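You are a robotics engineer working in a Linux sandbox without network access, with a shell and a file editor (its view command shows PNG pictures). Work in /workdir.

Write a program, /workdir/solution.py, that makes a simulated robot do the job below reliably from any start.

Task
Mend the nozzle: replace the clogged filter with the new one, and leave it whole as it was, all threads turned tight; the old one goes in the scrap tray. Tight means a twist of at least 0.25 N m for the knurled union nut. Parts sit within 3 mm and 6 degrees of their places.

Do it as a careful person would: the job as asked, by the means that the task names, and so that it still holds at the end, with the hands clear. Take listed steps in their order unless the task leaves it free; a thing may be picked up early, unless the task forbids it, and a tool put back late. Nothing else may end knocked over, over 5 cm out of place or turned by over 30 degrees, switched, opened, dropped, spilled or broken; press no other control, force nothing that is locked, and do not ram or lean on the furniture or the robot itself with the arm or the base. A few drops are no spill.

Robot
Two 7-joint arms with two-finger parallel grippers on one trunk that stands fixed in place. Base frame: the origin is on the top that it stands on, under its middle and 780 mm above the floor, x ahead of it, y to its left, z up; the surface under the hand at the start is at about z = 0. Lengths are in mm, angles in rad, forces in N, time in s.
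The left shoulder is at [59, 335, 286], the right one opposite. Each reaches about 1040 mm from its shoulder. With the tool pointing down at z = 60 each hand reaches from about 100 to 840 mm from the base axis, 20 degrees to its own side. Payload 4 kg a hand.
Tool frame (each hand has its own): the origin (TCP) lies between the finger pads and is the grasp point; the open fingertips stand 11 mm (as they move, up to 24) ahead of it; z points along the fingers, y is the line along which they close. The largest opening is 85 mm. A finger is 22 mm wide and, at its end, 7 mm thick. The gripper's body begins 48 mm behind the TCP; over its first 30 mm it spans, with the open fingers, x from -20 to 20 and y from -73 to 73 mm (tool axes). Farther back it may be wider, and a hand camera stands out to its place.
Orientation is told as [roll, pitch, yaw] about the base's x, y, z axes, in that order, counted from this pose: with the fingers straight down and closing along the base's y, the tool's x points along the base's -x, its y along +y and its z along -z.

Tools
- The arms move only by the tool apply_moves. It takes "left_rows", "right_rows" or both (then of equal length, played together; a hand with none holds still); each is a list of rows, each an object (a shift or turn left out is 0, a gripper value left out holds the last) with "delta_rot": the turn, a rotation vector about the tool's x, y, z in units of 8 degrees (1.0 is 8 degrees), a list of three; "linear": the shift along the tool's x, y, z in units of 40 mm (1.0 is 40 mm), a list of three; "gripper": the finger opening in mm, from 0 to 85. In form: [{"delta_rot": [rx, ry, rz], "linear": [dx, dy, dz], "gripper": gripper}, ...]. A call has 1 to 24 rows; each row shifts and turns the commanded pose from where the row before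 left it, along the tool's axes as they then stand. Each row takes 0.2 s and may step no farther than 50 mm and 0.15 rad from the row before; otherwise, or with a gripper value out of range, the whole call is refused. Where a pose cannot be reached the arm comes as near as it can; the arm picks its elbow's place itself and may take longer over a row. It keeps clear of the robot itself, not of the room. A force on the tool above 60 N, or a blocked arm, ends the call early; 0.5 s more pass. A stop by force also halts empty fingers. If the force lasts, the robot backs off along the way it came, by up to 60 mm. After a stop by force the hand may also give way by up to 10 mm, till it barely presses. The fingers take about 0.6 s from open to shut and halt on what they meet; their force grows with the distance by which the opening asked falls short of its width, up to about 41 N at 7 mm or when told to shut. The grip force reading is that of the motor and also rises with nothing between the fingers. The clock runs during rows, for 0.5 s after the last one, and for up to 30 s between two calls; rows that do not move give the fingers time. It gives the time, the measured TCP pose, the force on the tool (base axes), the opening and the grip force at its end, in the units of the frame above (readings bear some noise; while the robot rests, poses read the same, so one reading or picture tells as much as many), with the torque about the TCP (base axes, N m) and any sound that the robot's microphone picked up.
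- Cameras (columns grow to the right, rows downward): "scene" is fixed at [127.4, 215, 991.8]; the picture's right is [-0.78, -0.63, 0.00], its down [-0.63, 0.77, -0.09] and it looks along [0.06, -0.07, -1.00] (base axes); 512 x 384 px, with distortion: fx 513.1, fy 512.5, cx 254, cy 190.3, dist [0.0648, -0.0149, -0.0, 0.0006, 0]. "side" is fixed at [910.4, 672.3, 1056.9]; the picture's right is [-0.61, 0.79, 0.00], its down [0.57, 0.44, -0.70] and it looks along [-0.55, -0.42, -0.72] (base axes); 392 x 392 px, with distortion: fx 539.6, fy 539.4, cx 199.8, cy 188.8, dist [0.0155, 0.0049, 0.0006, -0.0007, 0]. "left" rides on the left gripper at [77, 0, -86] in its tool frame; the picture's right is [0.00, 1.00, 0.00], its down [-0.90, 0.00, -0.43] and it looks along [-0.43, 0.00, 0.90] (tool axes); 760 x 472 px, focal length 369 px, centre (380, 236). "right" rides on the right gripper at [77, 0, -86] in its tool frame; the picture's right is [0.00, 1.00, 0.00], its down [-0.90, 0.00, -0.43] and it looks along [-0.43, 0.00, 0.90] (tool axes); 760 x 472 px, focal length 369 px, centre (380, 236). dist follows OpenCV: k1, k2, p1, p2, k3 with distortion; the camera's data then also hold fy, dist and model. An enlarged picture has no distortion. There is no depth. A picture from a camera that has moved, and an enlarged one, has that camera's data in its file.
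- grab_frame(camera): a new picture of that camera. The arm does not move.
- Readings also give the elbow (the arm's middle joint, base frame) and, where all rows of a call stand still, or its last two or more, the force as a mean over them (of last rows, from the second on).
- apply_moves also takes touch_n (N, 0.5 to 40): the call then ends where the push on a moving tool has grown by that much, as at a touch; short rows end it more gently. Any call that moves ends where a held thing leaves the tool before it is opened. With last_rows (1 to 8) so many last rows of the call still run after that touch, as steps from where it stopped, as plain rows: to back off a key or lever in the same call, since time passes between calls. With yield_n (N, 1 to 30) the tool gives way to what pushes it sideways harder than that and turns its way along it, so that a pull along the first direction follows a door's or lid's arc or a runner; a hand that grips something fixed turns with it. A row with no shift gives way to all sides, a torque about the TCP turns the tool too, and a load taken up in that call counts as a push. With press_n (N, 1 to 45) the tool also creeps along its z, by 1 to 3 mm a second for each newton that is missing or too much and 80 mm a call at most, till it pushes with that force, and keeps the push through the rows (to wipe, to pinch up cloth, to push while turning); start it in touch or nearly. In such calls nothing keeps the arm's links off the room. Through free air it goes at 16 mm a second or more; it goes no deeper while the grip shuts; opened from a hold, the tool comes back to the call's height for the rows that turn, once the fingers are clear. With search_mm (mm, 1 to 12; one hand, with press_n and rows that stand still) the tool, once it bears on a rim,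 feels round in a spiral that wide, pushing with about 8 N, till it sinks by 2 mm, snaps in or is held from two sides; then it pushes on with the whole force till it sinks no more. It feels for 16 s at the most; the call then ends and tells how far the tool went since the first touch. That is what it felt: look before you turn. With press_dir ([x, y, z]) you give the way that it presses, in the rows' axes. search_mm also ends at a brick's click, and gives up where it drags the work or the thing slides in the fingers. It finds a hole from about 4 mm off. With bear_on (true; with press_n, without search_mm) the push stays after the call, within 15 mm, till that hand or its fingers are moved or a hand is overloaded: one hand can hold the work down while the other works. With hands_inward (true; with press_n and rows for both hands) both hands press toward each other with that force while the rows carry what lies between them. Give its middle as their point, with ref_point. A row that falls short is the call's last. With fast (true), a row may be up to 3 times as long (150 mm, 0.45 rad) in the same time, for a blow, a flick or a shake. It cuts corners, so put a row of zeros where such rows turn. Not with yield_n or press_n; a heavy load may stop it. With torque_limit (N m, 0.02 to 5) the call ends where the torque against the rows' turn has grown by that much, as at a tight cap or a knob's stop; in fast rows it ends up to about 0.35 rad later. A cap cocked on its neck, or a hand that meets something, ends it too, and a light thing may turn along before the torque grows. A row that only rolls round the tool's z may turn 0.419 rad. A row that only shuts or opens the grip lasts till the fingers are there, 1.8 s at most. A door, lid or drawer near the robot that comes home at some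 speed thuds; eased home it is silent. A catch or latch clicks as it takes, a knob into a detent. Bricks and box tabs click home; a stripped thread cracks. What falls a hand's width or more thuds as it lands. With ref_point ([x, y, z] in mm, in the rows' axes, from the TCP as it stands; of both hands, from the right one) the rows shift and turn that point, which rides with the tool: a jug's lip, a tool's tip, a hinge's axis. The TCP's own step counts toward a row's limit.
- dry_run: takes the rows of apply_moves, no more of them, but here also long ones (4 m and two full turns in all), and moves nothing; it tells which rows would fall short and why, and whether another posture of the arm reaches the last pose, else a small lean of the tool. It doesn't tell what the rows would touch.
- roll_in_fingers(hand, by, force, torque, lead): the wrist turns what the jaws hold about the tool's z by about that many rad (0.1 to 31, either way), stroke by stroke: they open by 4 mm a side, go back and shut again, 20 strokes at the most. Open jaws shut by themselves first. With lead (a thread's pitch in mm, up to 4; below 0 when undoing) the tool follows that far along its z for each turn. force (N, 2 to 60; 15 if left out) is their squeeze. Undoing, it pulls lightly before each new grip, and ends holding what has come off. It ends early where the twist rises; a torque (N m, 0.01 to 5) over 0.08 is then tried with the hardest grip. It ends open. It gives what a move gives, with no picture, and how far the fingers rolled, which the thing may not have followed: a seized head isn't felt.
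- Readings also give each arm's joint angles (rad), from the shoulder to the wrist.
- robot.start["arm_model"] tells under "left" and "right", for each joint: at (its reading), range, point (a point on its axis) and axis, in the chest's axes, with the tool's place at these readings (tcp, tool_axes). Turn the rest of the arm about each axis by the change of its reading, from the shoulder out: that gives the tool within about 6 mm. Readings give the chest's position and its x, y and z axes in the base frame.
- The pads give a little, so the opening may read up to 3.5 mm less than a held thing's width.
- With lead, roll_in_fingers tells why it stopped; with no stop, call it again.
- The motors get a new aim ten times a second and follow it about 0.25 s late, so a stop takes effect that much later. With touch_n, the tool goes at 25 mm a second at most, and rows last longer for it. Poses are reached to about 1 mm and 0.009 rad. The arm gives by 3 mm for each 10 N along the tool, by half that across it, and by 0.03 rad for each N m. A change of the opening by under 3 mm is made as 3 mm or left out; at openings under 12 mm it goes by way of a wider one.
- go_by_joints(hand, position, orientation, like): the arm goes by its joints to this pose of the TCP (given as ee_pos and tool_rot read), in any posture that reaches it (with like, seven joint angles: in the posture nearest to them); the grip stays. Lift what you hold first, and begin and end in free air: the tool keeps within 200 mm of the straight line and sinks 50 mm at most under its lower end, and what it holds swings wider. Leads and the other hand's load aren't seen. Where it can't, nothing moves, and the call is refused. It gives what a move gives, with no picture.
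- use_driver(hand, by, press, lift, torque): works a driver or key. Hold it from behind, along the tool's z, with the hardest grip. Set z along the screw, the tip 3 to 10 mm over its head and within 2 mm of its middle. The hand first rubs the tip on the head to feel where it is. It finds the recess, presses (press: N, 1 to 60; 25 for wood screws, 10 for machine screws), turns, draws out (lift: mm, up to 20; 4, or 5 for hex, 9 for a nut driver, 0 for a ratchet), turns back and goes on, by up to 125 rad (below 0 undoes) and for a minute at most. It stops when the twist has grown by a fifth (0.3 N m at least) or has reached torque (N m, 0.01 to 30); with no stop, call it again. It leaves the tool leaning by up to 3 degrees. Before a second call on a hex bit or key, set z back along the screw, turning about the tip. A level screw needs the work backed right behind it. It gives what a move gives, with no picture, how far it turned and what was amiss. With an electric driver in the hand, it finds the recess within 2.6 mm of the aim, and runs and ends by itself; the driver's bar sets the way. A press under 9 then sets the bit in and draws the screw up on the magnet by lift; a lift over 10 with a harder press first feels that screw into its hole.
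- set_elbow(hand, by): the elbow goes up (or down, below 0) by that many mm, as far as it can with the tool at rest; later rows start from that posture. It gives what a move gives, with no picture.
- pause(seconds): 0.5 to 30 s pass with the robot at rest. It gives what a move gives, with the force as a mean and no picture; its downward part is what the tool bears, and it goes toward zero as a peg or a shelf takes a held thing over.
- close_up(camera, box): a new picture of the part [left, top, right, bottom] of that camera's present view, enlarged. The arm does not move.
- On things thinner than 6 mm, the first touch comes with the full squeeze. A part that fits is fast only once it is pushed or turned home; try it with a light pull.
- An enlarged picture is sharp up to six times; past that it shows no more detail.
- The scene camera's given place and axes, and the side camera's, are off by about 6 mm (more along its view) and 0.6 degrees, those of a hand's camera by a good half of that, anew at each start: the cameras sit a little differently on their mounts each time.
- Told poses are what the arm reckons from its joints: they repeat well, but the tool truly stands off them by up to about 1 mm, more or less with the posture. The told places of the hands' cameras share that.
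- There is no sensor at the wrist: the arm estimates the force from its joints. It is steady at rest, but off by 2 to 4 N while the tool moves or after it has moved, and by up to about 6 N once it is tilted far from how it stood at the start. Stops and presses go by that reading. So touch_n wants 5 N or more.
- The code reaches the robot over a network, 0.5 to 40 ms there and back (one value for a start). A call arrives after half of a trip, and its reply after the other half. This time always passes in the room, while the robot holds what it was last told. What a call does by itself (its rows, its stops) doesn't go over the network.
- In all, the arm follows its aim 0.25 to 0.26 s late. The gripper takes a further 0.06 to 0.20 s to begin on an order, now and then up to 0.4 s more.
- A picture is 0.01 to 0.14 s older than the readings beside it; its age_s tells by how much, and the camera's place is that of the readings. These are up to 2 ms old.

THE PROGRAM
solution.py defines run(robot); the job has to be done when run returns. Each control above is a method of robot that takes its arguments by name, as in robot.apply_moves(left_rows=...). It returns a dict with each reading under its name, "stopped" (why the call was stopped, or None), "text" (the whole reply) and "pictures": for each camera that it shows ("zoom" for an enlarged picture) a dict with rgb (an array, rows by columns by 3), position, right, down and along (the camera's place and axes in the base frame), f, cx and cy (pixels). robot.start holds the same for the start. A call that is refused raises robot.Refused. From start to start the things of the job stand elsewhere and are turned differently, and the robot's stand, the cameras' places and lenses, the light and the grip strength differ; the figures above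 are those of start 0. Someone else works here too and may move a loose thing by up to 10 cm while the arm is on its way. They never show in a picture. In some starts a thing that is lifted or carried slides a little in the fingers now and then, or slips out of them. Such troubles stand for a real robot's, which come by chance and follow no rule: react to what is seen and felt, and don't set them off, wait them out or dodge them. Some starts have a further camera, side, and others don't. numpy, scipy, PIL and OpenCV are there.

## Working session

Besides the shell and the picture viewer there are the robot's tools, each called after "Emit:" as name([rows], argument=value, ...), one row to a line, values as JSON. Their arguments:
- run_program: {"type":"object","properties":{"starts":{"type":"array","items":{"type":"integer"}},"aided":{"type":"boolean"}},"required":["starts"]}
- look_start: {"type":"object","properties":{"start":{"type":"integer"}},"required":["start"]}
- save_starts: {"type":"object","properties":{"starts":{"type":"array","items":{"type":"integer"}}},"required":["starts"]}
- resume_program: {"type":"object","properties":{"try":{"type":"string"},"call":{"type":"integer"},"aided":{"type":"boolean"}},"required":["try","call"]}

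Start 0 reads:
time_s: 0.0
left_ee_pos: [445.6, 569.0, 301.5]
left_tool_rot: [0.0, 0.002, 0.0]
left_contact_force: [0.0, 0.0, 0.0]
left_wrist_torque: [0.0, 0.0, 0.0]
left_opening: 85.2
left_gripper_force: 0.1
left_joint angles: [-0.202, 0.377, 0.525, 1.449, -0.19, 1.368, -2.407]
left_elbow: [213.0, 368.1, 676.1]
right_ee_pos: [371.9, 59.0, 301.5]
right_tool_rot: [0.002, -0.001, -0.002]
right_contact_force: [0.0, 0.0, 0.0]
right_wrist_torque: [0.0, 0.0, 0.0]
right_opening: 85.2
right_gripper_force: 0.0
right_joint angles: [0.913, 0.463, 0.035, 1.272, -0.016, 1.405, 2.26]
right_elbow: [179.1, -184.8, 661.9]
chest position: [-0.1, 0.1, 285.9]
chest axes: [[1.0, -0.0002, 0.0], [0.0002, 1.0, 0.0], [0.0, 0.0, 1.0]]
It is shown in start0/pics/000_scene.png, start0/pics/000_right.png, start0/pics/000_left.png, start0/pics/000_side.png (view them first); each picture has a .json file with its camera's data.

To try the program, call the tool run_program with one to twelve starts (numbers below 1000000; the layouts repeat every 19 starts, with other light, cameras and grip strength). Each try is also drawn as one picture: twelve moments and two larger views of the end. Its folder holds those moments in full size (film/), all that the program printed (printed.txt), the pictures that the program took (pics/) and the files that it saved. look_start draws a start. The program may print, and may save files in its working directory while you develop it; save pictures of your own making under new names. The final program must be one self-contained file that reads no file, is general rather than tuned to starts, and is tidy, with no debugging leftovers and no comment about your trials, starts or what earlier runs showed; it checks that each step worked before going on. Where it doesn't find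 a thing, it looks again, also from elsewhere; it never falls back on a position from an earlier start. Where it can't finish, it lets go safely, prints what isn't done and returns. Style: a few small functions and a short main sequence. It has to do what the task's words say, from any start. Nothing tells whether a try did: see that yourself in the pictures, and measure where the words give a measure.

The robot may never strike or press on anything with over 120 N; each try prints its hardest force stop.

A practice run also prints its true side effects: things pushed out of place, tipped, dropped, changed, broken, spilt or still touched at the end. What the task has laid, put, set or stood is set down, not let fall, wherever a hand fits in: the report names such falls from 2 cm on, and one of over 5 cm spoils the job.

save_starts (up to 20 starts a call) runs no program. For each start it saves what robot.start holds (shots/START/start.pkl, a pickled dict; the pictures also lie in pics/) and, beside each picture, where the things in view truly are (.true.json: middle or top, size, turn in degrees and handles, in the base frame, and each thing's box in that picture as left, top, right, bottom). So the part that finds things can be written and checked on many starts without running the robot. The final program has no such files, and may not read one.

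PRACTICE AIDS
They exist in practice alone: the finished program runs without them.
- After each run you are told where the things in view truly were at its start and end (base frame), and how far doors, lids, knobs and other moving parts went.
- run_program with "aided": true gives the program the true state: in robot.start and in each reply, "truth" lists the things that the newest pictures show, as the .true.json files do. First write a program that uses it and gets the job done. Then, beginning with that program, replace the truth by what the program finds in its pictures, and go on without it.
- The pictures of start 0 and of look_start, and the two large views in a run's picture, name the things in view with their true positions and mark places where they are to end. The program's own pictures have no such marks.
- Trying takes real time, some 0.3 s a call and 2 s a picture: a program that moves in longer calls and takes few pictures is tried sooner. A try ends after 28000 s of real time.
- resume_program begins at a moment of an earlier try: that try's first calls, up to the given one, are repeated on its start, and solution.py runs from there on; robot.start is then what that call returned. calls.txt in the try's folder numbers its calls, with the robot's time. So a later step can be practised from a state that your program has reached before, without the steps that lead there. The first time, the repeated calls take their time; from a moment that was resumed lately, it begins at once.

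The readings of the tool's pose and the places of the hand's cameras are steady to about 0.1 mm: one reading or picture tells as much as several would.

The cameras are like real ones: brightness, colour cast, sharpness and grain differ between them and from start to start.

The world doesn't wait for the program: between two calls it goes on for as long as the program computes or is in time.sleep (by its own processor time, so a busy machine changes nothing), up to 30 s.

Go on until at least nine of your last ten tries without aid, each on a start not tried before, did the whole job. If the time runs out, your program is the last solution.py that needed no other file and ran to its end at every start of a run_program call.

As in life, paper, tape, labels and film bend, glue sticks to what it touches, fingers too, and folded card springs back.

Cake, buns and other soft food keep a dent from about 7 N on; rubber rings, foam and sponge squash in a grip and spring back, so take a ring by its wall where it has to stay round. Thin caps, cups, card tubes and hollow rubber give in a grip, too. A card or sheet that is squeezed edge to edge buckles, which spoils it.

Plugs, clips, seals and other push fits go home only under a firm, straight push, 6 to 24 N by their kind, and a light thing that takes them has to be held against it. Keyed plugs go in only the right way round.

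```bash
cd /workdir; ls -laR . | head -50; cat start0/pics/*.json; nproc; python3 -V; pip list 2>/dev/null
```

```text
.:
total 16
drwxr-xr-x  4 agent agent 4096 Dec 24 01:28 .
drwxr-xr-x 22 root  root  4096 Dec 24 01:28 ..
drwxr-xr-x  2 agent agent 4096 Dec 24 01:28 pics
drwxr-xr-x  3 agent agent 4096 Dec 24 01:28 start0

./pics:
total 8
drwxr-xr-x 2 agent agent 4096 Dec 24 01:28 .
drwxr-xr-x 4 agent agent 4096 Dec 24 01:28 ..

./start0:
total 12
drwxr-xr-x 3 agent agent 4096 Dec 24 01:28 .
drwxr-xr-x 4 agent agent 4096 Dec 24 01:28 ..
drwxr-xr-x 2 agent agent 4096 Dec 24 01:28 pics

./start0/pics:
total 1460
drwxr-xr-x 2 agent agent   4096 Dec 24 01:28 .
drwxr-xr-x 3 agent agent   4096 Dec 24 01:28 ..
-rw-r--r-- 1 agent agent    194 Jan  1  1970 000_left.json
-rw-r--r-- 1 agent agent 413389 Jan  1  1970 000_left.png
-rw-r--r-- 1 agent agent    191 Jan  1  1970 000_right.json
-rw-r--r-- 1 agent agent 526508 Jan  1  1970 000_right.png
-rw-r--r-- 1 agent agent    271 Jan  1  1970 000_scene.json
-rw-r--r-- 1 agent agent 272681 Jan  1  1970 000_scene.png
-rw-r--r-- 1 agent agent    273 Jan  1  1970 000_side.json
-rw-r--r-- 1 agent agent 252655 Jan  1  1970 000_side.png
{"position": [367.7, 567.9, 388.4], "right": [0.0007, 1.0, -0.0004], "down": [0.9032, -0.0005, 0.4294], "along": [0.4294, -0.0007, -0.9032], "f": 368.8, "cx": 380.0, "cy": 236.0, "age_s": 0.047}{"position": [295.1, 59.2, 386.9], "right": [0.0014, 1.0, 0.0012], "down": [0.9023, -0.0018, 0.4311], "along": [0.4311, 0.0004, -0.9023], "f": 368.8, "cx": 380.0, "cy": 236.0, "age_s": 0.027}{"position": [127.4, 215.0, 991.8], "right": [-0.7769, -0.6296, 0.0], "down": [-0.6271, 0.7738, -0.0892], "along": [0.0561, -0.0693, -0.996], "f": 513.1, "cx": 254.0, "cy": 190.3, "fy": 512.5, "dist": [0.0648, -0.0149, -0.0, 0.0006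, 0], "model": "radial", "age_s": 0.112}{"position": [910.4, 672.3, 1056.9], "right": [-0.6083, 0.7937, 0.0], "down": [0.5689, 0.436, -0.6973], "along": [-0.5534, -0.4242, -0.7168], "f": 539.6, "cx": 199.8, "cy": 188.8, "fy": 539.4, "dist": [0.0155, 0.0049, 0.0006, -0.0007, 0], "model": "radial", "age_s": 0.066}2
Python 3.13.15
```

View /workdir/start0/pics/000_scene.png

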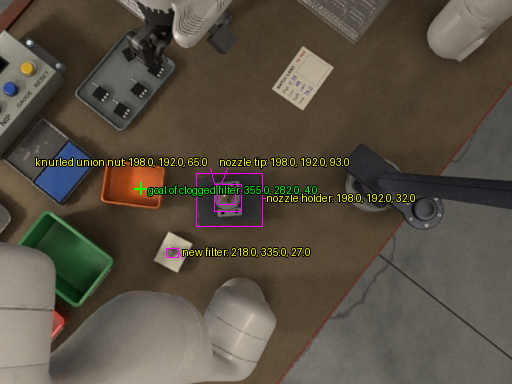

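View /workdir/start0/pics/000_right.png

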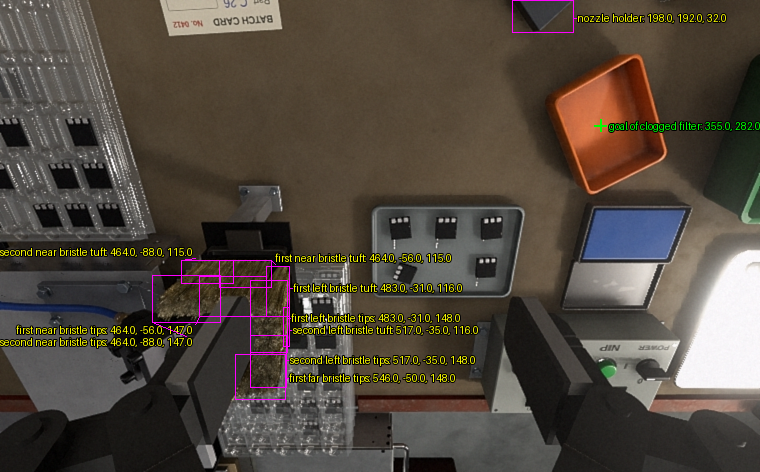

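View /workdir/start0/pics/000_left.png

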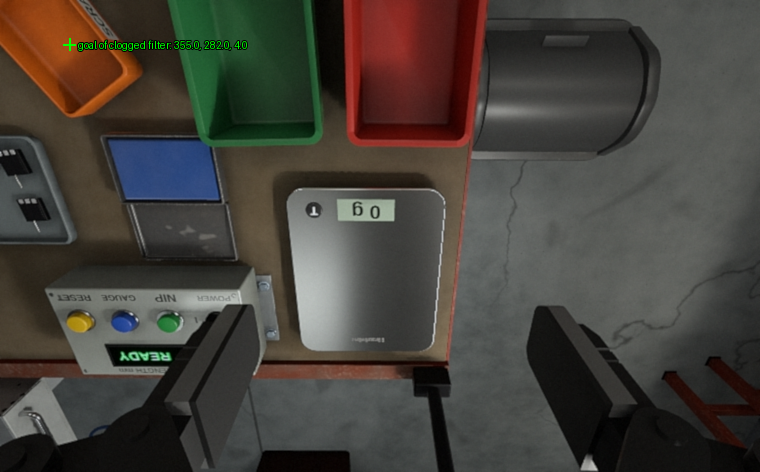

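View /workdir/start0/pics/000_side.png

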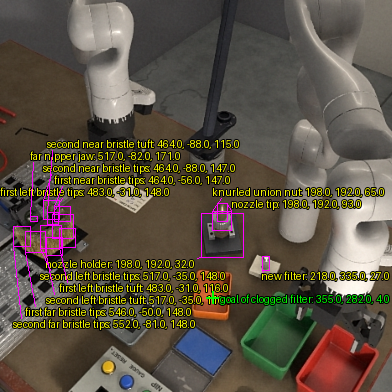

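Emit:
save_starts(starts=[0,1,2,3,4,5,6,7,8,9,10,11,12,13,14,15,16,17,18,19])

```text
shots/0: start.pkl, pics/000_scene.true.json, pics/000_right.true.json, pics/000_left.true.json, pics/000_side.true.json
shots/1: start.pkl, pics/000_scene.true.json, pics/000_right.true.json, pics/000_left.true.json, pics/000_side.true.json
shots/2: start.pkl, pics/000_scene.true.json, pics/000_right.true.json, pics/000_left.true.json, pics/000_side.true.json
shots/3: start.pkl, pics/000_scene.true.json, pics/000_right.true.json, pics/000_left.true.json, pics/000_side.true.json
shots/4: start.pkl, pics/000_scene.true.json, pics/000_right.true.json, pics/000_left.true.json, pics/000_side.true.json
shots/5: start.pkl, pics/000_scene.true.json, pics/000_right.true.json, pics/000_left.true.json, pics/000_side.true.json
shots/6: start.pkl, pics/000_scene.true.json, pics/000_right.true.json, pics/000_left.true.json, pics/000_side.true.json
shots/7: start.pkl, pics/000_scene.true.json, pics/000_right.true.json, pics/000_left.true.json, pics/000_side.true.json
shots/8: start.pkl, pics/000_scene.true.json, pics/000_right.true.json, pics/000_left.true.json, pics/000_side.true.json
shots/9: start.pkl, pics/000_scene.true.json, pics/000_right.true.json, pics/000_left.true.json, pics/000_side.true.json
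shots/10: start.pkl, pics/000_scene.true.json, pics/000_right.true.json, pics/000_left.true.json, pics/000_side.true.json
shots/11: start.pkl, pics/000_scene.true.json, pics/000_right.true.json, pics/000_left.true.json, pics/000_side.true.json
shots/12: start.pkl, pics/000_scene.true.json, pics/000_right.true.json, pics/000_left.true.json, pics/000_side.true.json
shots/13: start.pkl, pics/000_scene.true.json, pics/000_right.true.json, pics/000_left.true.json, pics/000_side.true.json
shots/14: start.pkl, pics/000_scene.true.json, pics/000_right.true.json, pics/000_left.true.json, pics/000_side.true.json
shots/15: start.pkl, pics/000_scene.true.json, pics/000_right.true.json, pics/000_left.true.json, pics/000_side.true.json
shots/16: start.pkl, pics/000_scene.true.json, pics/000_right.true.json, pics/000_left.true.json, pics/000_side.true.json
shots/17: start.pkl, pics/000_scene.true.json, pics/000_right.true.json, pics/000_left.true.json, pics/000_side.true.json
shots/18: start.pkl, pics/000_scene.true.json, pics/000_right.true.json, pics/000_left.true.json, pics/000_side.true.json
shots/19: start.pkl, pics/000_scene.true.json, pics/000_right.true.json, pics/000_left.true.json, pics/000_side.true.json
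```

```bash
cd /workdir; ls -R shots | head -40; cat shots/0/pics/*scene*.true.json; python3 -c "
import numpy, scipy, cv2, PIL; print(numpy.__version__, scipy.__version__, cv2.__version__)
import importlib
for m in ['torch','sklearn','matplotlib','skimage','jax','numba']:
    try: importlib.import_module(m); print(m)
    except Exception as e: print('no',m)
"; free -g; which gcc g++ cc
```

```text
shots:
0
1
10
11
12
13
14
15
16
17
18
19
2
3
4
5
6
7
8
9

shots/0:
pics
start.pkl

shots/0/pics:
000_left.json
000_left.png
000_left.true.json
000_right.json
000_right.png
000_right.true.json
000_scene.json
000_scene.png
000_scene.true.json
000_side.json
000_side.png
000_side.true.json

{"time_s": 0.0, "things": [{"name": "nozzle holder", "centre": [198.0, 192.0, 32.0], "size": [120.0, 90.0, 64.0], "yaw": -137.0, "tilt": 0, "foot_top_z": [0.0, 64.0], "box": [196, 173, 262, 226]}, {"name": "new filter", "centre": [218.0, 335.0, 27.0], "size": [16.0, 16.0, 46.0], "yaw": -78.0, "tilt": 0, "foot_top_z": [4.0, 50.0], "box": [166, 248, 178, 257]}, {"name": "nozzle tip", "centre": [198.0, 192.0, 93.0], "size": [31.0, 31.0, 57.0], "yaw": -137.0, "tilt": 0, "foot_top_z": [64.0, 121.0], "box": [219, 189, 235, 204]}, {"name": "knurled union nut", "centre": [198.0, 192.0, 65.0], "size": [46.0, 46.0, 22.0], "yaw": -137.0, "tilt": 0, "foot_top_z": [54.0, 76.0], "box": [214, 184, 241, 211]}, {"name": "scrap tray", "top": [355.0, 282.0, 4.0], "size": [100.0, 70.0], "yaw": -149.0}, {"name": "first left bristle tips", "centre": [483.0, -31.0, 148.0], "moves": "slides", "axis": [0.0, 0.0, -1.0], "now": -0.0, "shut_open": [0.0, 28.0]}, {"name": "first near bristle tips", "centre": [464.0, -56.0, 147.0], "moves": "slides", "axis": [0.0, 0.0, -1.0], "now": -0.0, "shut_open": [0.0, 28.0]}, {"name":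 "second left bristle tips", "centre": [517.0, -35.0, 148.0], "moves": "slides", "axis": [0.0, 0.0, -1.0], "now": -0.0, "shut_open": [0.0, 28.0]}, {"name": "second near bristle tips", "centre": [464.0, -88.0, 147.0], "moves": "slides", "axis": [0.0, 0.0, -1.0], "now": -0.0, "shut_open": [0.0, 28.0]}, {"name": "first left bristle tuft", "centre": [483.0, -31.0, 116.0], "moves": "turns", "axis": [0.99, -0.12, 0.0], "pivot": [483.0, -31.0, 97.0], "now": 0.0, "shut_open": [0.0, 50.0]}, {"name": "first near bristle tuft", "centre": [464.0, -56.0, 115.0], "moves": "turns", "axis": [0.01, -1.0, 0.0], "pivot": [464.0, -56.0, 97.0], "now": 0.0, "shut_open": [0.0, 50.0]}, {"name": "far nipper jaw", "centre": [517.0, -82.0, 171.0], "moves": "turns", "axis": [0.0, 0.5, -0.87], "pivot": [512.0, -93.0, 164.0], "now": 7.0, "shut_open": [0.0, 7.0]}, {"name": "second left bristle tuft", "centre": [517.0, -35.0, 116.0], "moves": "turns", "axis": [0.99, -0.12, 0.0], "pivot": [517.0, -35.0, 97.0], "now": 0.0, "shut_open": [0.0, 50.0]}, {"name": "second near bristle tuft", "centre": [464.0, -88.0, 115.0], "moves": "turns", "axis": [0.01, -1.0, 0.0], "pivot": [464.0, -88.0, 97.0], "now": -0.0, "shut_open": [0.0, 50.0]}, {"name": "first far bristle tips", "centre": [546.0, -50.0, 148.0], "moves": "slides", "axis": [0.0, 0.0, -1.0], "now": -0.0, "shut_open": [0.0, 28.0]}, {"name": "second far bristle tips", "centre": [552.0, -81.0, 148.0], "moves": "slides", "axis": [0.0, 0.0, -1.0], "now": -0.0, "shut_open": [0.0, 28.0]}]}2.3.5 1.16.1 4.12.0
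no torch
no sklearn
no matplotlib
no skimage
no jax
no numba
               total        used        free      shared  buff/cache   available
Mem:               3           0           3           0           0           3
Swap:              0           0           0which: no gcc in (/usr/local/sbin:/usr/local/bin:/usr/sbin:/usr/bin:/sbin:/bin)
which: no g++ in (/usr/local/sbin:/usr/local/bin:/usr/sbin:/usr/bin:/sbin:/bin)
which: no cc in (/usr/local/sbin:/usr/local/bin:/usr/sbin:/usr/bin:/sbin:/bin)
```

```bash
cd /workdir; mkdir -p dev; cat > dev/ls.py <<'E'
import json,pickle,glob,numpy as np,cv2
for s in range(20):
    st=pickle.load(open(f'shots/{s}/start.pkl','rb'))
    T={}
    for f in glob.glob(f'shots/{s}/pics/*.true.json'):
        for t in json.load(open(f))['things']: T[t['name']]=t
    print(s, st['left_ee_pos'], st['right_ee_pos'], st['chest position'], list(st['pictures']), st['pictures']['scene']['position'], st['pictures']['scene']['rgb'].shape)
    for k,t in T.items():
        if 'bristle' in k: continue
        print('    ',k,{a:b for a,b in t.items() if a not in('name','box')})
st=pickle.load(open(f'shots/0/start.pkl','rb'))
for k,v in st.items():
    if k!='pictures': print(k,v)
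E
python3 dev/ls.py
```

```text
0 [445.6, 569.0, 301.5] [371.9, 59.0, 301.5] [-0.1, 0.1, 285.9] ['scene', 'right', 'left', 'side'] [127.4 215.  991.8] (384, 512, 3)
     nozzle holder {'centre': [198.0, 192.0, 32.0], 'size': [120.0, 90.0, 64.0], 'yaw': -137.0, 'tilt': 0, 'foot_top_z': [0.0, 64.0]}
     new filter {'centre': [218.0, 335.0, 27.0], 'size': [16.0, 16.0, 46.0], 'yaw': -78.0, 'tilt': 0, 'foot_top_z': [4.0, 50.0]}
     nozzle tip {'centre': [198.0, 192.0, 93.0], 'size': [31.0, 31.0, 57.0], 'yaw': -137.0, 'tilt': 0, 'foot_top_z': [64.0, 121.0]}
     knurled union nut {'centre': [198.0, 192.0, 65.0], 'size': [46.0, 46.0, 22.0], 'yaw': -137.0, 'tilt': 0, 'foot_top_z': [54.0, 76.0]}
     scrap tray {'top': [355.0, 282.0, 4.0], 'size': [100.0, 70.0], 'yaw': -149.0}
     far nipper jaw {'centre': [517.0, -82.0, 171.0], 'moves': 'turns', 'axis': [0.0, 0.5, -0.87], 'pivot': [512.0, -93.0, 164.0], 'now': 7.0, 'shut_open': [0.0, 7.0]}
1 [416.4, 515.7, 264.8] [371.6, 61.9, 263.1] [-0.0, 0.2, 285.8] ['scene', 'right', 'left', 'side'] [380.2 149.7 901.4] (384, 512, 3)
     nozzle holder {'centre': [253.0, 266.0, 32.0], 'size': [120.0, 90.0, 64.0], 'yaw': -73.0, 'tilt': 0, 'foot_top_z': [0.0, 64.0]}
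     new filter {'centre': [248.0, 410.0, 27.0], 'size': [16.0, 16.0, 46.0], 'yaw': -103.0, 'tilt': 0, 'foot_top_z': [4.0, 50.0]}
     nozzle tip {'centre': [253.0, 266.0, 93.0], 'size': [31.0, 31.0, 57.0], 'yaw': -73.0, 'tilt': 0, 'foot_top_z': [64.0, 121.0]}
     knurled union nut {'centre': [253.0, 266.0, 65.0], 'size': [46.0, 46.0, 22.0], 'yaw': -73.0, 'tilt': 0, 'foot_top_z': [54.0, 76.0]}
     scrap tray {'top': [353.0, 422.0, 4.0], 'size': [100.0, 70.0], 'yaw': -104.0}
     near nipper jaw {'centre': [507.0, 18.0, 171.0], 'moves': 'turns', 'axis': [0.0, -0.5, 0.87], 'pivot': [512.0, 7.0, 164.0], 'now': 7.0, 'shut_open': [0.0, 7.0]}
     far nipper jaw {'centre': [517.0, 18.0, 171.0], 'moves': 'turns', 'axis': [0.0, 0.5, -0.87], 'pivot': [512.0, 7.0, 164.0], 'now': 7.0, 'shut_open': [0.0, 7.0]}
2 [485.1, 245.0, 261.5] [431.6, -158.8, 296.8] [0.1, -0.1, 285.6] ['scene', 'right', 'left', 'side'] [ 84.  217.3 946.1] (384, 512, 3)
     nozzle holder {'centre': [222.0, -28.0, 32.0], 'size': [120.0, 90.0, 64.0], 'yaw': -111.0, 'tilt': 0, 'foot_top_z': [0.0, 64.0]}
     new filter {'centre': [189.0, 188.0, 27.0], 'size': [16.0, 16.0, 46.0], 'yaw': -71.0, 'tilt': 0, 'foot_top_z': [4.0, 50.0]}
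     nozzle tip {'centre': [222.0, -28.0, 93.0], 'size': [31.0, 31.0, 57.0], 'yaw': -111.0, 'tilt': 0, 'foot_top_z': [64.0, 121.0]}
     knurled union nut {'centre': [222.0, -28.0, 65.0], 'size': [46.0, 46.0, 22.0], 'yaw': -111.0, 'tilt': 0, 'foot_top_z': [54.0, 76.0]}
     scrap tray {'top': [310.0, 141.0, 4.0], 'size': [100.0, 70.0], 'yaw': -77.0}
     near nipper jaw {'centre': [457.0, -232.0, 171.0], 'moves': 'turns', 'axis': [0.0, -0.5, 0.87], 'pivot': [462.0, -243.0, 164.0], 'now': 7.0, 'shut_open': [0.0, 7.0]}
     far nipper jaw {'centre': [467.0, -232.0, 171.0], 'moves': 'turns', 'axis': [0.0, 0.5, -0.87], 'pivot': [462.0, -243.0, 164.0], 'now': 7.0, 'shut_open': [0.0, 7.0]}
3 [426.7, 619.6, 287.0] [370.3, 65.0, 291.1] [0.0, -0.0, 285.8] ['scene', 'right', 'left', 'side'] [494.9 363.5 954.3] (384, 512, 3)
     nozzle holder {'centre': [209.0, 241.0, 32.0], 'size': [120.0, 90.0, 64.0], 'yaw': -115.0, 'tilt': 0, 'foot_top_z': [0.0, 64.0]}
     new filter {'centre': [215.0, 418.0, 27.0], 'size': [16.0, 16.0, 46.0], 'yaw': -58.0, 'tilt': 0, 'foot_top_z': [4.0, 50.0]}
     nozzle tip {'centre': [209.0, 241.0, 93.0], 'size': [31.0, 31.0, 57.0], 'yaw': -115.0, 'tilt': 0, 'foot_top_z': [64.0, 121.0]}
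     knurled union nut {'centre': [209.0, 241.0, 65.0], 'size': [46.0, 46.0, 22.0], 'yaw': -115.0, 'tilt': 0, 'foot_top_z': [54.0, 76.0]}
     scrap tray {'top': [344.0, 358.0, 4.0], 'size': [100.0, 70.0], 'yaw': -95.0}
     near nipper jaw {'centre': [507.0, 18.0, 171.0], 'moves': 'turns', 'axis': [0.0, -0.5, 0.87], 'pivot': [512.0, 7.0, 164.0], 'now': 7.0, 'shut_open': [0.0, 7.0]}
     far nipper jaw {'centre': [517.0, 18.0, 171.0], 'moves': 'turns', 'axis': [0.0, 0.5, -0.87], 'pivot': [512.0, 7.0, 164.0], 'now': 7.0, 'shut_open': [0.0, 7.0]}
4 [406.7, 632.8, 298.3] [374.4, 35.1, 284.3] [-0.1, -0.1, 285.9] ['scene', 'right', 'left', 'side'] [530.6 430.6 948.7] (384, 512, 3)
     nozzle holder {'centre': [193.0, 190.0, 32.0], 'size': [120.0, 90.0, 64.0], 'yaw': -133.0, 'tilt': 0, 'foot_top_z': [0.0, 64.0]}
     new filter {'centre': [215.0, 355.0, 27.0], 'size': [16.0, 16.0, 46.0], 'yaw': -81.0, 'tilt': 0, 'foot_top_z': [4.0, 50.0]}
     nozzle tip {'centre': [193.0, 190.0, 93.0], 'size': [31.0, 31.0, 57.0], 'yaw': -133.0, 'tilt': 0, 'foot_top_z': [64.0, 121.0]}
     knurled union nut {'centre': [193.0, 190.0, 65.0], 'size': [46.0, 46.0, 22.0], 'yaw': -133.0, 'tilt': 0, 'foot_top_z': [54.0, 76.0]}
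     scrap tray {'top': [335.0, 286.0, 4.0], 'size': [100.0, 70.0], 'yaw': 86.0}
5 [480.3, 506.9, 309.5] [376.2, 8.5, 314.7] [-0.2, 0.2, 285.7] ['scene', 'right', 'left', 'side'] [565.1 242.1 922.6] (384, 512, 3)
     nozzle holder {'centre': [242.0, 254.0, 32.0], 'size': [120.0, 90.0, 64.0], 'yaw': -39.0, 'tilt': 0, 'foot_top_z': [0.0, 64.0]}
     new filter {'centre': [211.0, 400.0, 27.0], 'size': [16.0, 16.0, 46.0], 'yaw': -68.0, 'tilt': 0, 'foot_top_z': [4.0, 50.0]}
     nozzle tip {'centre': [242.0, 254.0, 93.0], 'size': [31.0, 31.0, 57.0], 'yaw': -39.0, 'tilt': 0, 'foot_top_z': [64.0, 121.0]}
     knurled union nut {'centre': [242.0, 254.0, 65.0], 'size': [46.0, 46.0, 22.0], 'yaw': -39.0, 'tilt': 0, 'foot_top_z': [54.0, 76.0]}
     scrap tray {'top': [347.0, 408.0, 4.0], 'size': [100.0, 70.0], 'yaw': -83.0}
     near nipper jaw {'centre': [507.0, 18.0, 171.0], 'moves': 'turns', 'axis': [0.0, -0.5, 0.87], 'pivot': [512.0, 7.0, 164.0], 'now': 7.0, 'shut_open': [0.0, 7.0]}
     far nipper jaw {'centre': [517.0, 18.0, 171.0], 'moves': 'turns', 'axis': [0.0, 0.5, -0.87], 'pivot': [512.0, 7.0, 164.0], 'now': 7.0, 'shut_open': [0.0, 7.0]}
6 [407.4, 477.0, 286.5] [375.0, 35.5, 354.3] [0.2, -0.1, 285.8] ['scene', 'right', 'left', 'side'] [215.  481.6 964.6] (384, 512, 3)
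     nozzle holder {'centre': [257.0, 264.0, 32.0], 'size': [120.0, 90.0, 64.0], 'yaw': -78.0, 'tilt': 0, 'foot_top_z': [0.0, 64.0]}
     new filter {'centre': [183.0, 550.0, 27.0], 'size': [16.0, 16.0, 46.0], 'yaw': -100.0, 'tilt': 0, 'foot_top_z': [4.0, 50.0]}
     nozzle tip {'centre': [257.0, 264.0, 93.0], 'size': [31.0, 31.0, 57.0], 'yaw': -78.0, 'tilt': 0, 'foot_top_z': [64.0, 121.0]}
     knurled union nut {'centre': [257.0, 264.0, 65.0], 'size': [46.0, 46.0, 22.0], 'yaw': -78.0, 'tilt': 0, 'foot_top_z': [54.0, 76.0]}
     scrap tray {'top': [310.0, 520.0, 4.0], 'size': [100.0, 70.0], 'yaw': -73.0}
     near nipper jaw {'centre': [457.0, 118.0, 171.0], 'moves': 'turns', 'axis': [0.0, -0.5, 0.87], 'pivot': [462.0, 107.0, 164.0], 'now': 7.0, 'shut_open': [0.0, 7.0]}
     far nipper jaw {'centre': [467.0, 118.0, 171.0], 'moves': 'turns', 'axis': [0.0, 0.5, -0.87], 'pivot': [462.0, 107.0, 164.0], 'now': 7.0, 'shut_open': [0.0, 7.0]}
7 [430.0, 332.3, 344.3] [375.8, -26.3, 282.5] [-0.0, -0.1, 285.9] ['scene', 'right', 'left', 'side'] [147.4 435.4 899. ] (384, 512, 3)
     nozzle holder {'centre': [234.0, 23.0, 32.0], 'size': [120.0, 90.0, 64.0], 'yaw': -158.0, 'tilt': 0, 'foot_top_z': [0.0, 64.0]}
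     new filter {'centre': [246.0, 237.0, 27.0], 'size': [16.0, 16.0, 46.0], 'yaw': -106.0, 'tilt': 0, 'foot_top_z': [4.0, 50.0]}
     nozzle tip {'centre': [234.0, 23.0, 93.0], 'size': [31.0, 31.0, 57.0], 'yaw': -158.0, 'tilt': 0, 'foot_top_z': [64.0, 121.0]}
     knurled union nut {'centre': [234.0, 23.0, 65.0], 'size': [46.0, 46.0, 22.0], 'yaw': -158.0, 'tilt': 0, 'foot_top_z': [54.0, 76.0]}
     scrap tray {'top': [353.0, 178.0, 4.0], 'size': [100.0, 70.0], 'yaw': -77.0}
     near nipper jaw {'centre': [507.0, -182.0, 171.0], 'moves': 'turns', 'axis': [0.0, -0.5, 0.87], 'pivot': [512.0, -193.0, 164.0], 'now': 7.0, 'shut_open': [0.0, 7.0]}
8 [406.1, 215.4, 284.6] [433.5, -154.9, 281.2] [-0.1, -0.0, 285.7] ['scene', 'right', 'left', 'side'] [331.3 231.3 927.1] (384, 512, 3)
     nozzle holder {'centre': [137.0, -31.0, 32.0], 'size': [120.0, 90.0, 64.0], 'yaw': -115.0, 'tilt': 0, 'foot_top_z': [0.0, 64.0]}
     new filter {'centre': [182.0, 131.0, 27.0], 'size': [16.0, 16.0, 46.0], 'yaw': -101.0, 'tilt': 0, 'foot_top_z': [4.0, 50.0]}
     nozzle tip {'centre': [137.0, -31.0, 93.0], 'size': [31.0, 31.0, 57.0], 'yaw': -115.0, 'tilt': 0, 'foot_top_z': [64.0, 121.0]}
     knurled union nut {'centre': [137.0, -31.0, 65.0], 'size': [46.0, 46.0, 22.0], 'yaw': -115.0, 'tilt': 0, 'foot_top_z': [54.0, 76.0]}
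     scrap tray {'top': [302.0, 158.0, 4.0], 'size': [100.0, 70.0], 'yaw': 143.0}
     near nipper jaw {'centre': [457.0, -232.0, 171.0], 'moves': 'turns', 'axis': [0.0, -0.5, 0.87], 'pivot': [462.0, -243.0, 164.0], 'now': 7.0, 'shut_open': [0.0, 7.0]}
     far nipper jaw {'centre': [467.0, -232.0, 171.0], 'moves': 'turns', 'axis': [0.0, 0.5, -0.87], 'pivot': [462.0, -243.0, 164.0], 'now': 7.0, 'shut_open': [0.0, 7.0]}
9 [441.3, 317.1, 355.7] [375.7, -23.1, 360.5] [0.1, -0.0, 285.9] ['scene', 'right', 'left', 'side'] [196.6 -83.5 964.7] (384, 512, 3)
     nozzle holder {'centre': [158.0, 19.0, 32.0], 'size': [120.0, 90.0, 64.0], 'yaw': -151.0, 'tilt': 0, 'foot_top_z': [0.0, 64.0]}
     new filter {'centre': [242.0, 191.0, 27.0], 'size': [16.0, 16.0, 46.0], 'yaw': -87.0, 'tilt': 0, 'foot_top_z': [4.0, 50.0]}
     nozzle tip {'centre': [158.0, 19.0, 93.0], 'size': [31.0, 31.0, 57.0], 'yaw': -151.0, 'tilt': 0, 'foot_top_z': [64.0, 121.0]}
     knurled union nut {'centre': [158.0, 19.0, 65.0], 'size': [46.0, 46.0, 22.0], 'yaw': -151.0, 'tilt': 0, 'foot_top_z': [54.0, 76.0]}
     scrap tray {'top': [357.0, 164.0, 4.0], 'size': [100.0, 70.0], 'yaw': 77.0}
     near nipper jaw {'centre': [507.0, -182.0, 171.0], 'moves': 'turns', 'axis': [0.0, -0.5, 0.87], 'pivot': [512.0, -193.0, 164.0], 'now': 7.0, 'shut_open': [0.0, 7.0]}
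     far nipper jaw {'centre': [517.0, -182.0, 171.0], 'moves': 'turns', 'axis': [0.0, 0.5, -0.87], 'pivot': [512.0, -193.0, 164.0], 'now': 7.0, 'shut_open': [0.0, 7.0]}
10 [456.4, 566.3, 253.7] [374.9, 30.5, 311.7] [0.1, -0.1, 285.7] ['scene', 'right', 'left', 'side'] [-489.5  554.3  361.8] (384, 512, 3)
     nozzle holder {'centre': [297.0, 432.0, 32.0], 'size': [120.0, 90.0, 64.0], 'yaw': -67.0, 'tilt': 0, 'foot_top_z': [0.0, 64.0]}
     new filter {'centre': [211.0, 628.0, 27.0], 'size': [16.0, 16.0, 46.0], 'yaw': -119.0, 'tilt': 0, 'foot_top_z': [4.0, 50.0]}
     nozzle tip {'centre': [297.0, 432.0, 93.0], 'size': [31.0, 31.0, 57.0], 'yaw': -67.0, 'tilt': 0, 'foot_top_z': [64.0, 121.0]}
     knurled union nut {'centre': [297.0, 432.0, 65.0], 'size': [46.0, 46.0, 22.0], 'yaw': -67.0, 'tilt': 0, 'foot_top_z': [54.0, 76.0]}
     scrap tray {'top': [357.0, 597.0, 4.0], 'size': [100.0, 70.0], 'yaw': -74.0}
     raw component {'centre': [520.0, 487.0, 7.0], 'size': [24.0, 26.0, 6.0], 'yaw': -87.0, 'tilt': 0, 'foot_top_z': [4.0, 11.0]}
     ink pad {'centre': [510.0, 645.0, 8.0], 'size': [110.0, 144.0, 16.0], 'yaw': -90.0, 'tilt': 0, 'foot_top_z': [0.0, 16.0]}
     air hose {'centre': [439.0, -83.0, 82.0], 'corners': [[512.0, 115.0, 111.0], [512.0, 115.0, 111.0], [360.0, -275.0, 26.0], [360.0, -275.0, 26.0]], 'top_z': 115.0}
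     gauge button {'centre': [633.0, 583.0, 57.0], 'handles': [[633.0, 583.0, 62.0]], 'moves': 'slides', 'axis': [0.0, 0.0, -1.0], 'now': -0.0, 'shut_open': [0.0, 4.0]}
     reset button {'centre': [633.0, 534.0, 57.0], 'handles': [[633.0, 534.0, 62.0]], 'moves': 'slides', 'axis': [0.0, 0.0, -1.0], 'now': -0.0, 'shut_open': [0.0, 4.0]}
     orange tray {'centre': [357.0, 597.0, 14.0], 'size': [110.0, 80.0, 28.0], 'yaw': -74.0, 'tilt': 0, 'foot_top_z': [0.0, 28.0]}
     near nipper jaw {'centre': [507.0, 218.0, 171.0], 'moves': 'turns', 'axis': [0.0, -0.5, 0.87], 'pivot': [512.0, 207.0, 164.0], 'now': 7.0, 'shut_open': [0.0, 7.0]}
     nip button {'centre': [633.0, 633.0, 57.0], 'handles': [[633.0, 633.0, 62.0]], 'moves': 'slides', 'axis': [0.0, 0.0, -1.0], 'now': -0.0, 'shut_open': [0.0, 4.0]}
     far nipper jaw {'centre': [517.0, 218.0, 171.0], 'moves': 'turns', 'axis': [0.0, 0.5, -0.87], 'pivot': [512.0, 207.0, 164.0], 'now': 7.0, 'shut_open': [0.0, 7.0]}
11 [384.1, 253.2, 341.8] [452.4, -82.4, 277.2] [0.1, -0.1, 285.8] ['scene', 'right', 'left', 'side'] [ -37.3  423.3 1207.6] (384, 512, 3)
     nozzle holder {'centre': [308.0, 1.0, 32.0], 'size': [120.0, 90.0, 64.0], 'yaw': -115.0, 'tilt': 0, 'foot_top_z': [0.0, 64.0]}
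     new filter {'centre': [209.0, 185.0, 27.0], 'size': [16.0, 16.0, 46.0], 'yaw': -67.0, 'tilt': 0, 'foot_top_z': [4.0, 50.0]}
     nozzle tip {'centre': [308.0, 1.0, 93.0], 'size': [31.0, 31.0, 57.0], 'yaw': -115.0, 'tilt': 0, 'foot_top_z': [64.0, 121.0]}
     knurled union nut {'centre': [308.0, 1.0, 65.0], 'size': [46.0, 46.0, 22.0], 'yaw': -115.0, 'tilt': 0, 'foot_top_z': [54.0, 76.0]}
     scrap tray {'top': [317.0, 166.0, 4.0], 'size': [100.0, 70.0], 'yaw': -95.0}
     near nipper jaw {'centre': [457.0, -232.0, 171.0], 'moves': 'turns', 'axis': [0.0, -0.5, 0.87], 'pivot': [462.0, -243.0, 164.0], 'now': 7.0, 'shut_open': [0.0, 7.0]}
     far nipper jaw {'centre': [467.0, -232.0, 171.0], 'moves': 'turns', 'axis': [0.0, 0.5, -0.87], 'pivot': [462.0, -243.0, 164.0], 'now': 7.0, 'shut_open': [0.0, 7.0]}
12 [422.2, 181.2, 312.7] [427.0, -170.1, 281.9] [0.0, -0.1, 285.8] ['scene', 'right', 'left', 'side'] [ 29.6 259.5 900. ] (384, 512, 3)
     nozzle holder {'centre': [206.0, -67.0, 32.0], 'size': [120.0, 90.0, 64.0], 'yaw': -136.0, 'tilt': 0, 'foot_top_z': [0.0, 64.0]}
     new filter {'centre': [195.0, 187.0, 27.0], 'size': [16.0, 16.0, 46.0], 'yaw': -80.0, 'tilt': 0, 'foot_top_z': [4.0, 50.0]}
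     nozzle tip {'centre': [206.0, -67.0, 93.0], 'size': [31.0, 31.0, 57.0], 'yaw': -136.0, 'tilt': 0, 'foot_top_z': [64.0, 121.0]}
     knurled union nut {'centre': [206.0, -67.0, 65.0], 'size': [46.0, 46.0, 22.0], 'yaw': -136.0, 'tilt': 0, 'foot_top_z': [54.0, 76.0]}
     scrap tray {'top': [292.0, 168.0, 4.0], 'size': [100.0, 70.0], 'yaw': -91.0}
     near nipper jaw {'centre': [457.0, -232.0, 171.0], 'moves': 'turns', 'axis': [0.0, -0.5, 0.87], 'pivot': [462.0, -243.0, 164.0], 'now': 7.0, 'shut_open': [0.0, 7.0]}
     far nipper jaw {'centre': [467.0, -232.0, 171.0], 'moves': 'turns', 'axis': [0.0, 0.5, -0.87], 'pivot': [462.0, -243.0, 164.0], 'now': 7.0, 'shut_open': [0.0, 7.0]}
13 [432.7, 592.9, 281.7] [376.1, 13.4, 266.1] [-0.0, 0.0, 285.8] ['scene', 'right', 'left', 'side'] [254.7 217.5 973. ] (384, 512, 3)
     nozzle holder {'centre': [319.0, 304.0, 32.0], 'size': [120.0, 90.0, 64.0], 'yaw': -145.0, 'tilt': 0, 'foot_top_z': [0.0, 64.0]}
     new filter {'centre': [263.0, 479.0, 27.0], 'size': [16.0, 16.0, 46.0], 'yaw': -99.0, 'tilt': 0, 'foot_top_z': [4.0, 50.0]}
     nozzle tip {'centre': [319.0, 304.0, 93.0], 'size': [31.0, 31.0, 57.0], 'yaw': -145.0, 'tilt': 0, 'foot_top_z': [64.0, 121.0]}
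     knurled union nut {'centre': [319.0, 304.0, 65.0], 'size': [46.0, 46.0, 22.0], 'yaw': -145.0, 'tilt': 0, 'foot_top_z': [54.0, 76.0]}
     scrap tray {'top': [374.0, 480.0, 4.0], 'size': [100.0, 70.0], 'yaw': -93.0}
     near nipper jaw {'centre': [507.0, 68.0, 171.0], 'moves': 'turns', 'axis': [0.0, -0.5, 0.87], 'pivot': [512.0, 57.0, 164.0], 'now': 7.0, 'shut_open': [0.0, 7.0]}
     far nipper jaw {'centre': [517.0, 68.0, 171.0], 'moves': 'turns', 'axis': [0.0, 0.5, -0.87], 'pivot': [512.0, 57.0, 164.0], 'now': 7.0, 'shut_open': [0.0, 7.0]}
14 [375.4, 568.4, 361.4] [375.6, 11.4, 356.0] [-0.1, -0.0, 285.9] ['scene', 'right', 'left', 'side'] [246.6 -14.8 935.9] (384, 512, 3)
     nozzle holder {'centre': [188.0, 295.0, 32.0], 'size': [120.0, 90.0, 64.0], 'yaw': -114.0, 'tilt': 0, 'foot_top_z': [0.0, 64.0]}
     new filter {'centre': [229.0, 422.0, 27.0], 'size': [16.0, 16.0, 46.0], 'yaw': -86.0, 'tilt': 0, 'foot_top_z': [4.0, 50.0]}
     nozzle tip {'centre': [188.0, 295.0, 93.0], 'size': [31.0, 31.0, 57.0], 'yaw': -114.0, 'tilt': 0, 'foot_top_z': [64.0, 121.0]}
     knurled union nut {'centre': [188.0, 295.0, 65.0], 'size': [46.0, 46.0, 22.0], 'yaw': -114.0, 'tilt': 0, 'foot_top_z': [54.0, 76.0]}
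     scrap tray {'top': [334.0, 368.0, 4.0], 'size': [100.0, 70.0], 'yaw': 76.0}
     near nipper jaw {'centre': [507.0, 18.0, 171.0], 'moves': 'turns', 'axis': [0.0, -0.5, 0.87], 'pivot': [512.0, 7.0, 164.0], 'now': 7.0, 'shut_open': [0.0, 7.0]}
     far nipper jaw {'centre': [517.0, 18.0, 171.0], 'moves': 'turns', 'axis': [0.0, 0.5, -0.87], 'pivot': [512.0, 7.0, 164.0], 'now': 7.0, 'shut_open': [0.0, 7.0]}
15 [423.9, 610.7, 302.7] [452.7, 81.2, 280.7] [-0.0, 0.1, 285.7] ['scene', 'right', 'left', 'side'] [ 284.6   66.8 1292.4] (384, 512, 3)
     nozzle holder {'centre': [236.0, 326.0, 32.0], 'size': [120.0, 90.0, 64.0], 'yaw': -58.0, 'tilt': 0, 'foot_top_z': [0.0, 64.0]}
     new filter {'centre': [172.0, 546.0, 27.0], 'size': [16.0, 16.0, 46.0], 'yaw': -75.0, 'tilt': 0, 'foot_top_z': [4.0, 50.0]}
     nozzle tip {'centre': [236.0, 326.0, 93.0], 'size': [31.0, 31.0, 57.0], 'yaw': -58.0, 'tilt': 0, 'foot_top_z': [64.0, 121.0]}
     knurled union nut {'centre': [236.0, 326.0, 65.0], 'size': [46.0, 46.0, 22.0], 'yaw': -58.0, 'tilt': 0, 'foot_top_z': [54.0, 76.0]}
     scrap tray {'top': [300.0, 488.0, 4.0], 'size': [100.0, 70.0], 'yaw': 160.0}
     near nipper jaw {'centre': [457.0, 118.0, 171.0], 'moves': 'turns', 'axis': [0.0, -0.5, 0.87], 'pivot': [462.0, 107.0, 164.0], 'now': 7.0, 'shut_open': [0.0, 7.0]}
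     far nipper jaw {'centre': [467.0, 118.0, 171.0], 'moves': 'turns', 'axis': [0.0, 0.5, -0.87], 'pivot': [462.0, 107.0, 164.0], 'now': 7.0, 'shut_open': [0.0, 7.0]}
16 [369.1, 274.5, 358.6] [371.6, -57.8, 312.4] [-0.1, -0.0, 285.9] ['scene', 'right', 'left', 'side'] [ 30.1 -29.9 918.2] (384, 512, 3)
     nozzle holder {'centre': [311.0, 33.0, 32.0], 'size': [120.0, 90.0, 64.0], 'yaw': -76.0, 'tilt': 0, 'foot_top_z': [0.0, 64.0]}
     new filter {'centre': [202.0, 180.0, 27.0], 'size': [16.0, 16.0, 46.0], 'yaw': -88.0, 'tilt': 0, 'foot_top_z': [4.0, 50.0]}
     nozzle tip {'centre': [311.0, 33.0, 93.0], 'size': [31.0, 31.0, 57.0], 'yaw': -76.0, 'tilt': 0, 'foot_top_z': [64.0, 121.0]}
     knurled union nut {'centre': [311.0, 33.0, 65.0], 'size': [46.0, 46.0, 22.0], 'yaw': -76.0, 'tilt': 0, 'foot_top_z': [54.0, 76.0]}
     scrap tray {'top': [293.0, 177.0, 4.0], 'size': [100.0, 70.0], 'yaw': -89.0}
     near nipper jaw {'centre': [457.0, -232.0, 171.0], 'moves': 'turns', 'axis': [0.0, -0.5, 0.87], 'pivot': [462.0, -243.0, 164.0], 'now': 7.0, 'shut_open': [0.0, 7.0]}
     far nipper jaw {'centre': [467.0, -232.0, 171.0], 'moves': 'turns', 'axis': [0.0, 0.5, -0.87], 'pivot': [462.0, -243.0, 164.0], 'now': 7.0, 'shut_open': [0.0, 7.0]}
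17 [487.5, 534.9, 308.0] [375.7, 21.0, 261.6] [0.0, 0.1, 285.9] ['scene', 'right', 'left', 'side'] [474.5 189.8 933.8] (384, 512, 3)
     nozzle holder {'centre': [240.0, 375.0, 32.0], 'size': [120.0, 90.0, 64.0], 'yaw': -58.0, 'tilt': 0, 'foot_top_z': [0.0, 64.0]}
     new filter {'centre': [213.0, 514.0, 27.0], 'size': [16.0, 16.0, 46.0], 'yaw': -119.0, 'tilt': 0, 'foot_top_z': [4.0, 50.0]}
     nozzle tip {'centre': [240.0, 375.0, 93.0], 'size': [31.0, 31.0, 57.0], 'yaw': -58.0, 'tilt': 0, 'foot_top_z': [64.0, 121.0]}
     knurled union nut {'centre': [240.0, 375.0, 65.0], 'size': [46.0, 46.0, 22.0], 'yaw': -58.0, 'tilt': 0, 'foot_top_z': [54.0, 76.0]}
     scrap tray {'top': [331.0, 530.0, 4.0], 'size': [100.0, 70.0], 'yaw': 104.0}
     near nipper jaw {'centre': [507.0, 118.0, 171.0], 'moves': 'turns', 'axis': [0.0, -0.5, 0.87], 'pivot': [512.0, 107.0, 164.0], 'now': 7.0, 'shut_open': [0.0, 7.0]}
     far nipper jaw {'centre': [517.0, 118.0, 171.0], 'moves': 'turns', 'axis': [0.0, 0.5, -0.87], 'pivot': [512.0, 107.0, 164.0], 'now': 7.0, 'shut_open': [0.0, 7.0]}
     finished component {'centre': [358.0, -25.0, 27.0], 'size': [24.0, 26.0, 6.0], 'yaw': -89.0, 'tilt': 0, 'foot_top_z': [24.0, 30.0]}
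18 [397.4, 584.8, 356.4] [373.3, 46.7, 272.6] [0.2, -0.1, 285.8] ['scene', 'right', 'left', 'side'] [ 252.9  222.7 1005.4] (384, 512, 3)
     nozzle holder {'centre': [183.0, 210.0, 32.0], 'size': [120.0, 90.0, 64.0], 'yaw': -123.0, 'tilt': 0, 'foot_top_z': [0.0, 64.0]}
     new filter {'centre': [198.0, 342.0, 27.0], 'size': [16.0, 16.0, 46.0], 'yaw': -118.0, 'tilt': 0, 'foot_top_z': [4.0, 50.0]}
     nozzle tip {'centre': [183.0, 210.0, 93.0], 'size': [31.0, 31.0, 57.0], 'yaw': -123.0, 'tilt': 0, 'foot_top_z': [64.0, 121.0]}
     knurled union nut {'centre': [183.0, 210.0, 65.0], 'size': [46.0, 46.0, 22.0], 'yaw': -123.0, 'tilt': 0, 'foot_top_z': [54.0, 76.0]}
     scrap tray {'top': [300.0, 367.0, 4.0], 'size': [100.0, 70.0], 'yaw': -87.0}
     near nipper jaw {'centre': [457.0, -32.0, 171.0], 'moves': 'turns', 'axis': [0.0, -0.5, 0.87], 'pivot': [462.0, -43.0, 164.0], 'now': 7.0, 'shut_open': [0.0, 7.0]}
     far nipper jaw {'centre': [467.0, -32.0, 171.0], 'moves': 'turns', 'axis': [0.0, 0.5, -0.87], 'pivot': [462.0, -43.0, 164.0], 'now': 7.0, 'shut_open': [0.0, 7.0]}
19 [367.0, 561.0, 336.5] [371.5, 59.9, 340.7] [-0.2, 0.0, 285.7] ['scene', 'right', 'left', 'side'] [378.2 447.8 958.6] (384, 512, 3)
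     nozzle holder {'centre': [198.0, 192.0, 32.0], 'size': [120.0, 90.0, 64.0], 'yaw': -137.0, 'tilt': 0, 'foot_top_z': [0.0, 64.0]}
     new filter {'centre': [218.0, 335.0, 27.0], 'size': [16.0, 16.0, 46.0], 'yaw': -78.0, 'tilt': 0, 'foot_top_z': [4.0, 50.0]}
     nozzle tip {'centre': [198.0, 192.0, 93.0], 'size': [31.0, 31.0, 57.0], 'yaw': -137.0, 'tilt': 0, 'foot_top_z': [64.0, 121.0]}
     knurled union nut {'centre': [198.0, 192.0, 65.0], 'size': [46.0, 46.0, 22.0], 'yaw': -137.0, 'tilt': 0, 'foot_top_z': [54.0, 76.0]}
     scrap tray {'top': [355.0, 282.0, 4.0], 'size': [100.0, 70.0], 'yaw': -149.0}
     near nipper jaw {'centre': [507.0, -82.0, 171.0], 'moves': 'turns', 'axis': [0.0, -0.5, 0.87], 'pivot': [512.0, -93.0, 164.0], 'now': 7.0, 'shut_open': [0.0, 7.0]}
     far nipper jaw {'centre': [517.0, -82.0, 171.0], 'moves': 'turns', 'axis': [0.0, 0.5, -0.87], 'pivot': [512.0, -93.0, 164.0], 'now': 7.0, 'shut_open': [0.0, 7.0]}
stopped None
text time_s: 0.0
left_ee_pos: [445.6, 569.0, 301.5]
left_tool_rot: [0.0, 0.002, 0.0]
left_contact_force: [0.0, 0.0, 0.0]
left_wrist_torque: [0.0, 0.0, 0.0]
left_opening: 85.2
left_gripper_force: 0.1
left_joint angles: [-0.202, 0.377, 0.525, 1.449, -0.19, 1.368, -2.407]
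left_elbow: [213.0, 368.1, 676.1]
right_ee_pos: [371.9, 59.0, 301.5]
right_tool_rot: [0.002, -0.001, -0.002]
right_contact_force: [0.0, 0.0, 0.0]
right_wrist_torque: [0.0, 0.0, 0.0]
right_opening: 85.2
right_gripper_force: 0.0
right_joint angles: [0.913, 0.463, 0.035, 1.272, -0.016, 1.405, 2.26]
right_elbow: [179.1, -184.8, 661.9]
chest position: [-0.1, 0.1, 285.9]
chest axes: [[1.0, -0.0002, 0.0], [0.0002, 1.0, 0.0], [0.0, 0.0, 1.0]]
time_s 0.0
left_ee_pos [445.6, 569.0, 301.5]
left_tool_rot [0.0, 0.002, 0.0]
left_contact_force [0.0, 0.0, 0.0]
left_wrist_torque [0.0, 0.0, 0.0]
left_opening 85.2
left_gripper_force 0.1
left_joint angles [-0.202, 0.377, 0.525, 1.449, -0.19, 1.368, -2.407]
left_elbow [213.0, 368.1, 676.1]
right_ee_pos [371.9, 59.0, 301.5]
right_tool_rot [0.002, -0.001, -0.002]
right_contact_force [0.0, 0.0, 0.0]
right_wrist_torque [0.0, 0.0, 0.0]
right_opening 85.2
right_gripper_force 0.0
right_joint angles [0.913, 0.463, 0.035, 1.272, -0.016, 1.405, 2.26]
right_elbow [179.1, -184.8, 661.9]
chest position [-0.1, 0.1, 285.9]
chest axes [[1.0, -0.0002, 0.0], [0.0002, 1.0, 0.0], [0.0, 0.0, 1.0]]
arm_model {'left': {'at': [-0.20159, 0.37699, 0.52604, 1.44775, -0.18954, 1.36886, -2.40611], 'range': [[-3.05433, 3.05433], [-2.19911, 2.19911], [-3.05433, 3.05433], [0.03491, 2.53073], [-3.05433, 3.05433], [-2.04204, 2.04204], [-3.05433, 3.05433]], 'point': [[60.0, 330.0, -128.3], [58.9, 335.3, 0.0], [133.5, 357.0, 195.6], [213.4, 367.7, 390.1], [368.8, 499.9, 346.8], [445.9, 569.4, 325.4], [445.8, 569.1, 158.0]], 'axis': [[0.0, 0.0, -1.0], [-0.2003, 0.9797, 0.0], [0.3606, 0.0737, 0.9298], [-0.6306, 0.7538, 0.1848], [0.7263, 0.6571, -0.2018], [-0.6709, 0.7416, 0.0002], [-0.0011, -0.0007, -1.0]], 'slides': [False, False, False, False, False, False, False], 'tcp': [445.6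, 569.0, 15.9], 'tool_axes': [[-1.0, 0.0, 0.0011], [0.0, 1.0, -0.0007], [-0.0011, -0.0007, -1.0]]}, 'right': {'at': [0.91316, 0.46251, 0.03421, 1.27235, -0.01536, 1.40551, 2.26072], 'range': [[-3.05433, 3.05433], [-2.19911, 2.19911], [-3.05433, 3.05433], [0.03491, 2.53073], [-3.05433, 3.05433], [-2.04204, 2.04204], [-3.05433, 3.05433]], 'point': [[60.0, -330.0, -128.3], [64.3, -333.3, 0.0], [126.7, -262.9, 188.3], [179.1, -184.6, 376.5], [305.2, -22.0, 342.4], [371.7, 58.6, 325.1], [371.7, 58.9, 157.7]], 'axis': [[0.0, 0.0, 1.0], [-0.7914, 0.6112, 0.0], [-0.2727, -0.3531, -0.8949], [-0.7722, 0.6352, -0.0153], [-0.6286, -0.7604, 0.1631], [-0.7707, 0.6372, -0.0001], [-0.001, -0.0011, 1.0]], 'slides': [False, False, False, False, False, False, False], 'tcp': [371.9, 59.1, 15.6], 'tool_axes': [[-1.0, 0.0009, -0.001], [0.0009, 1.0, 0.0011], [0.001, 0.0011, -1.0]]}}
```

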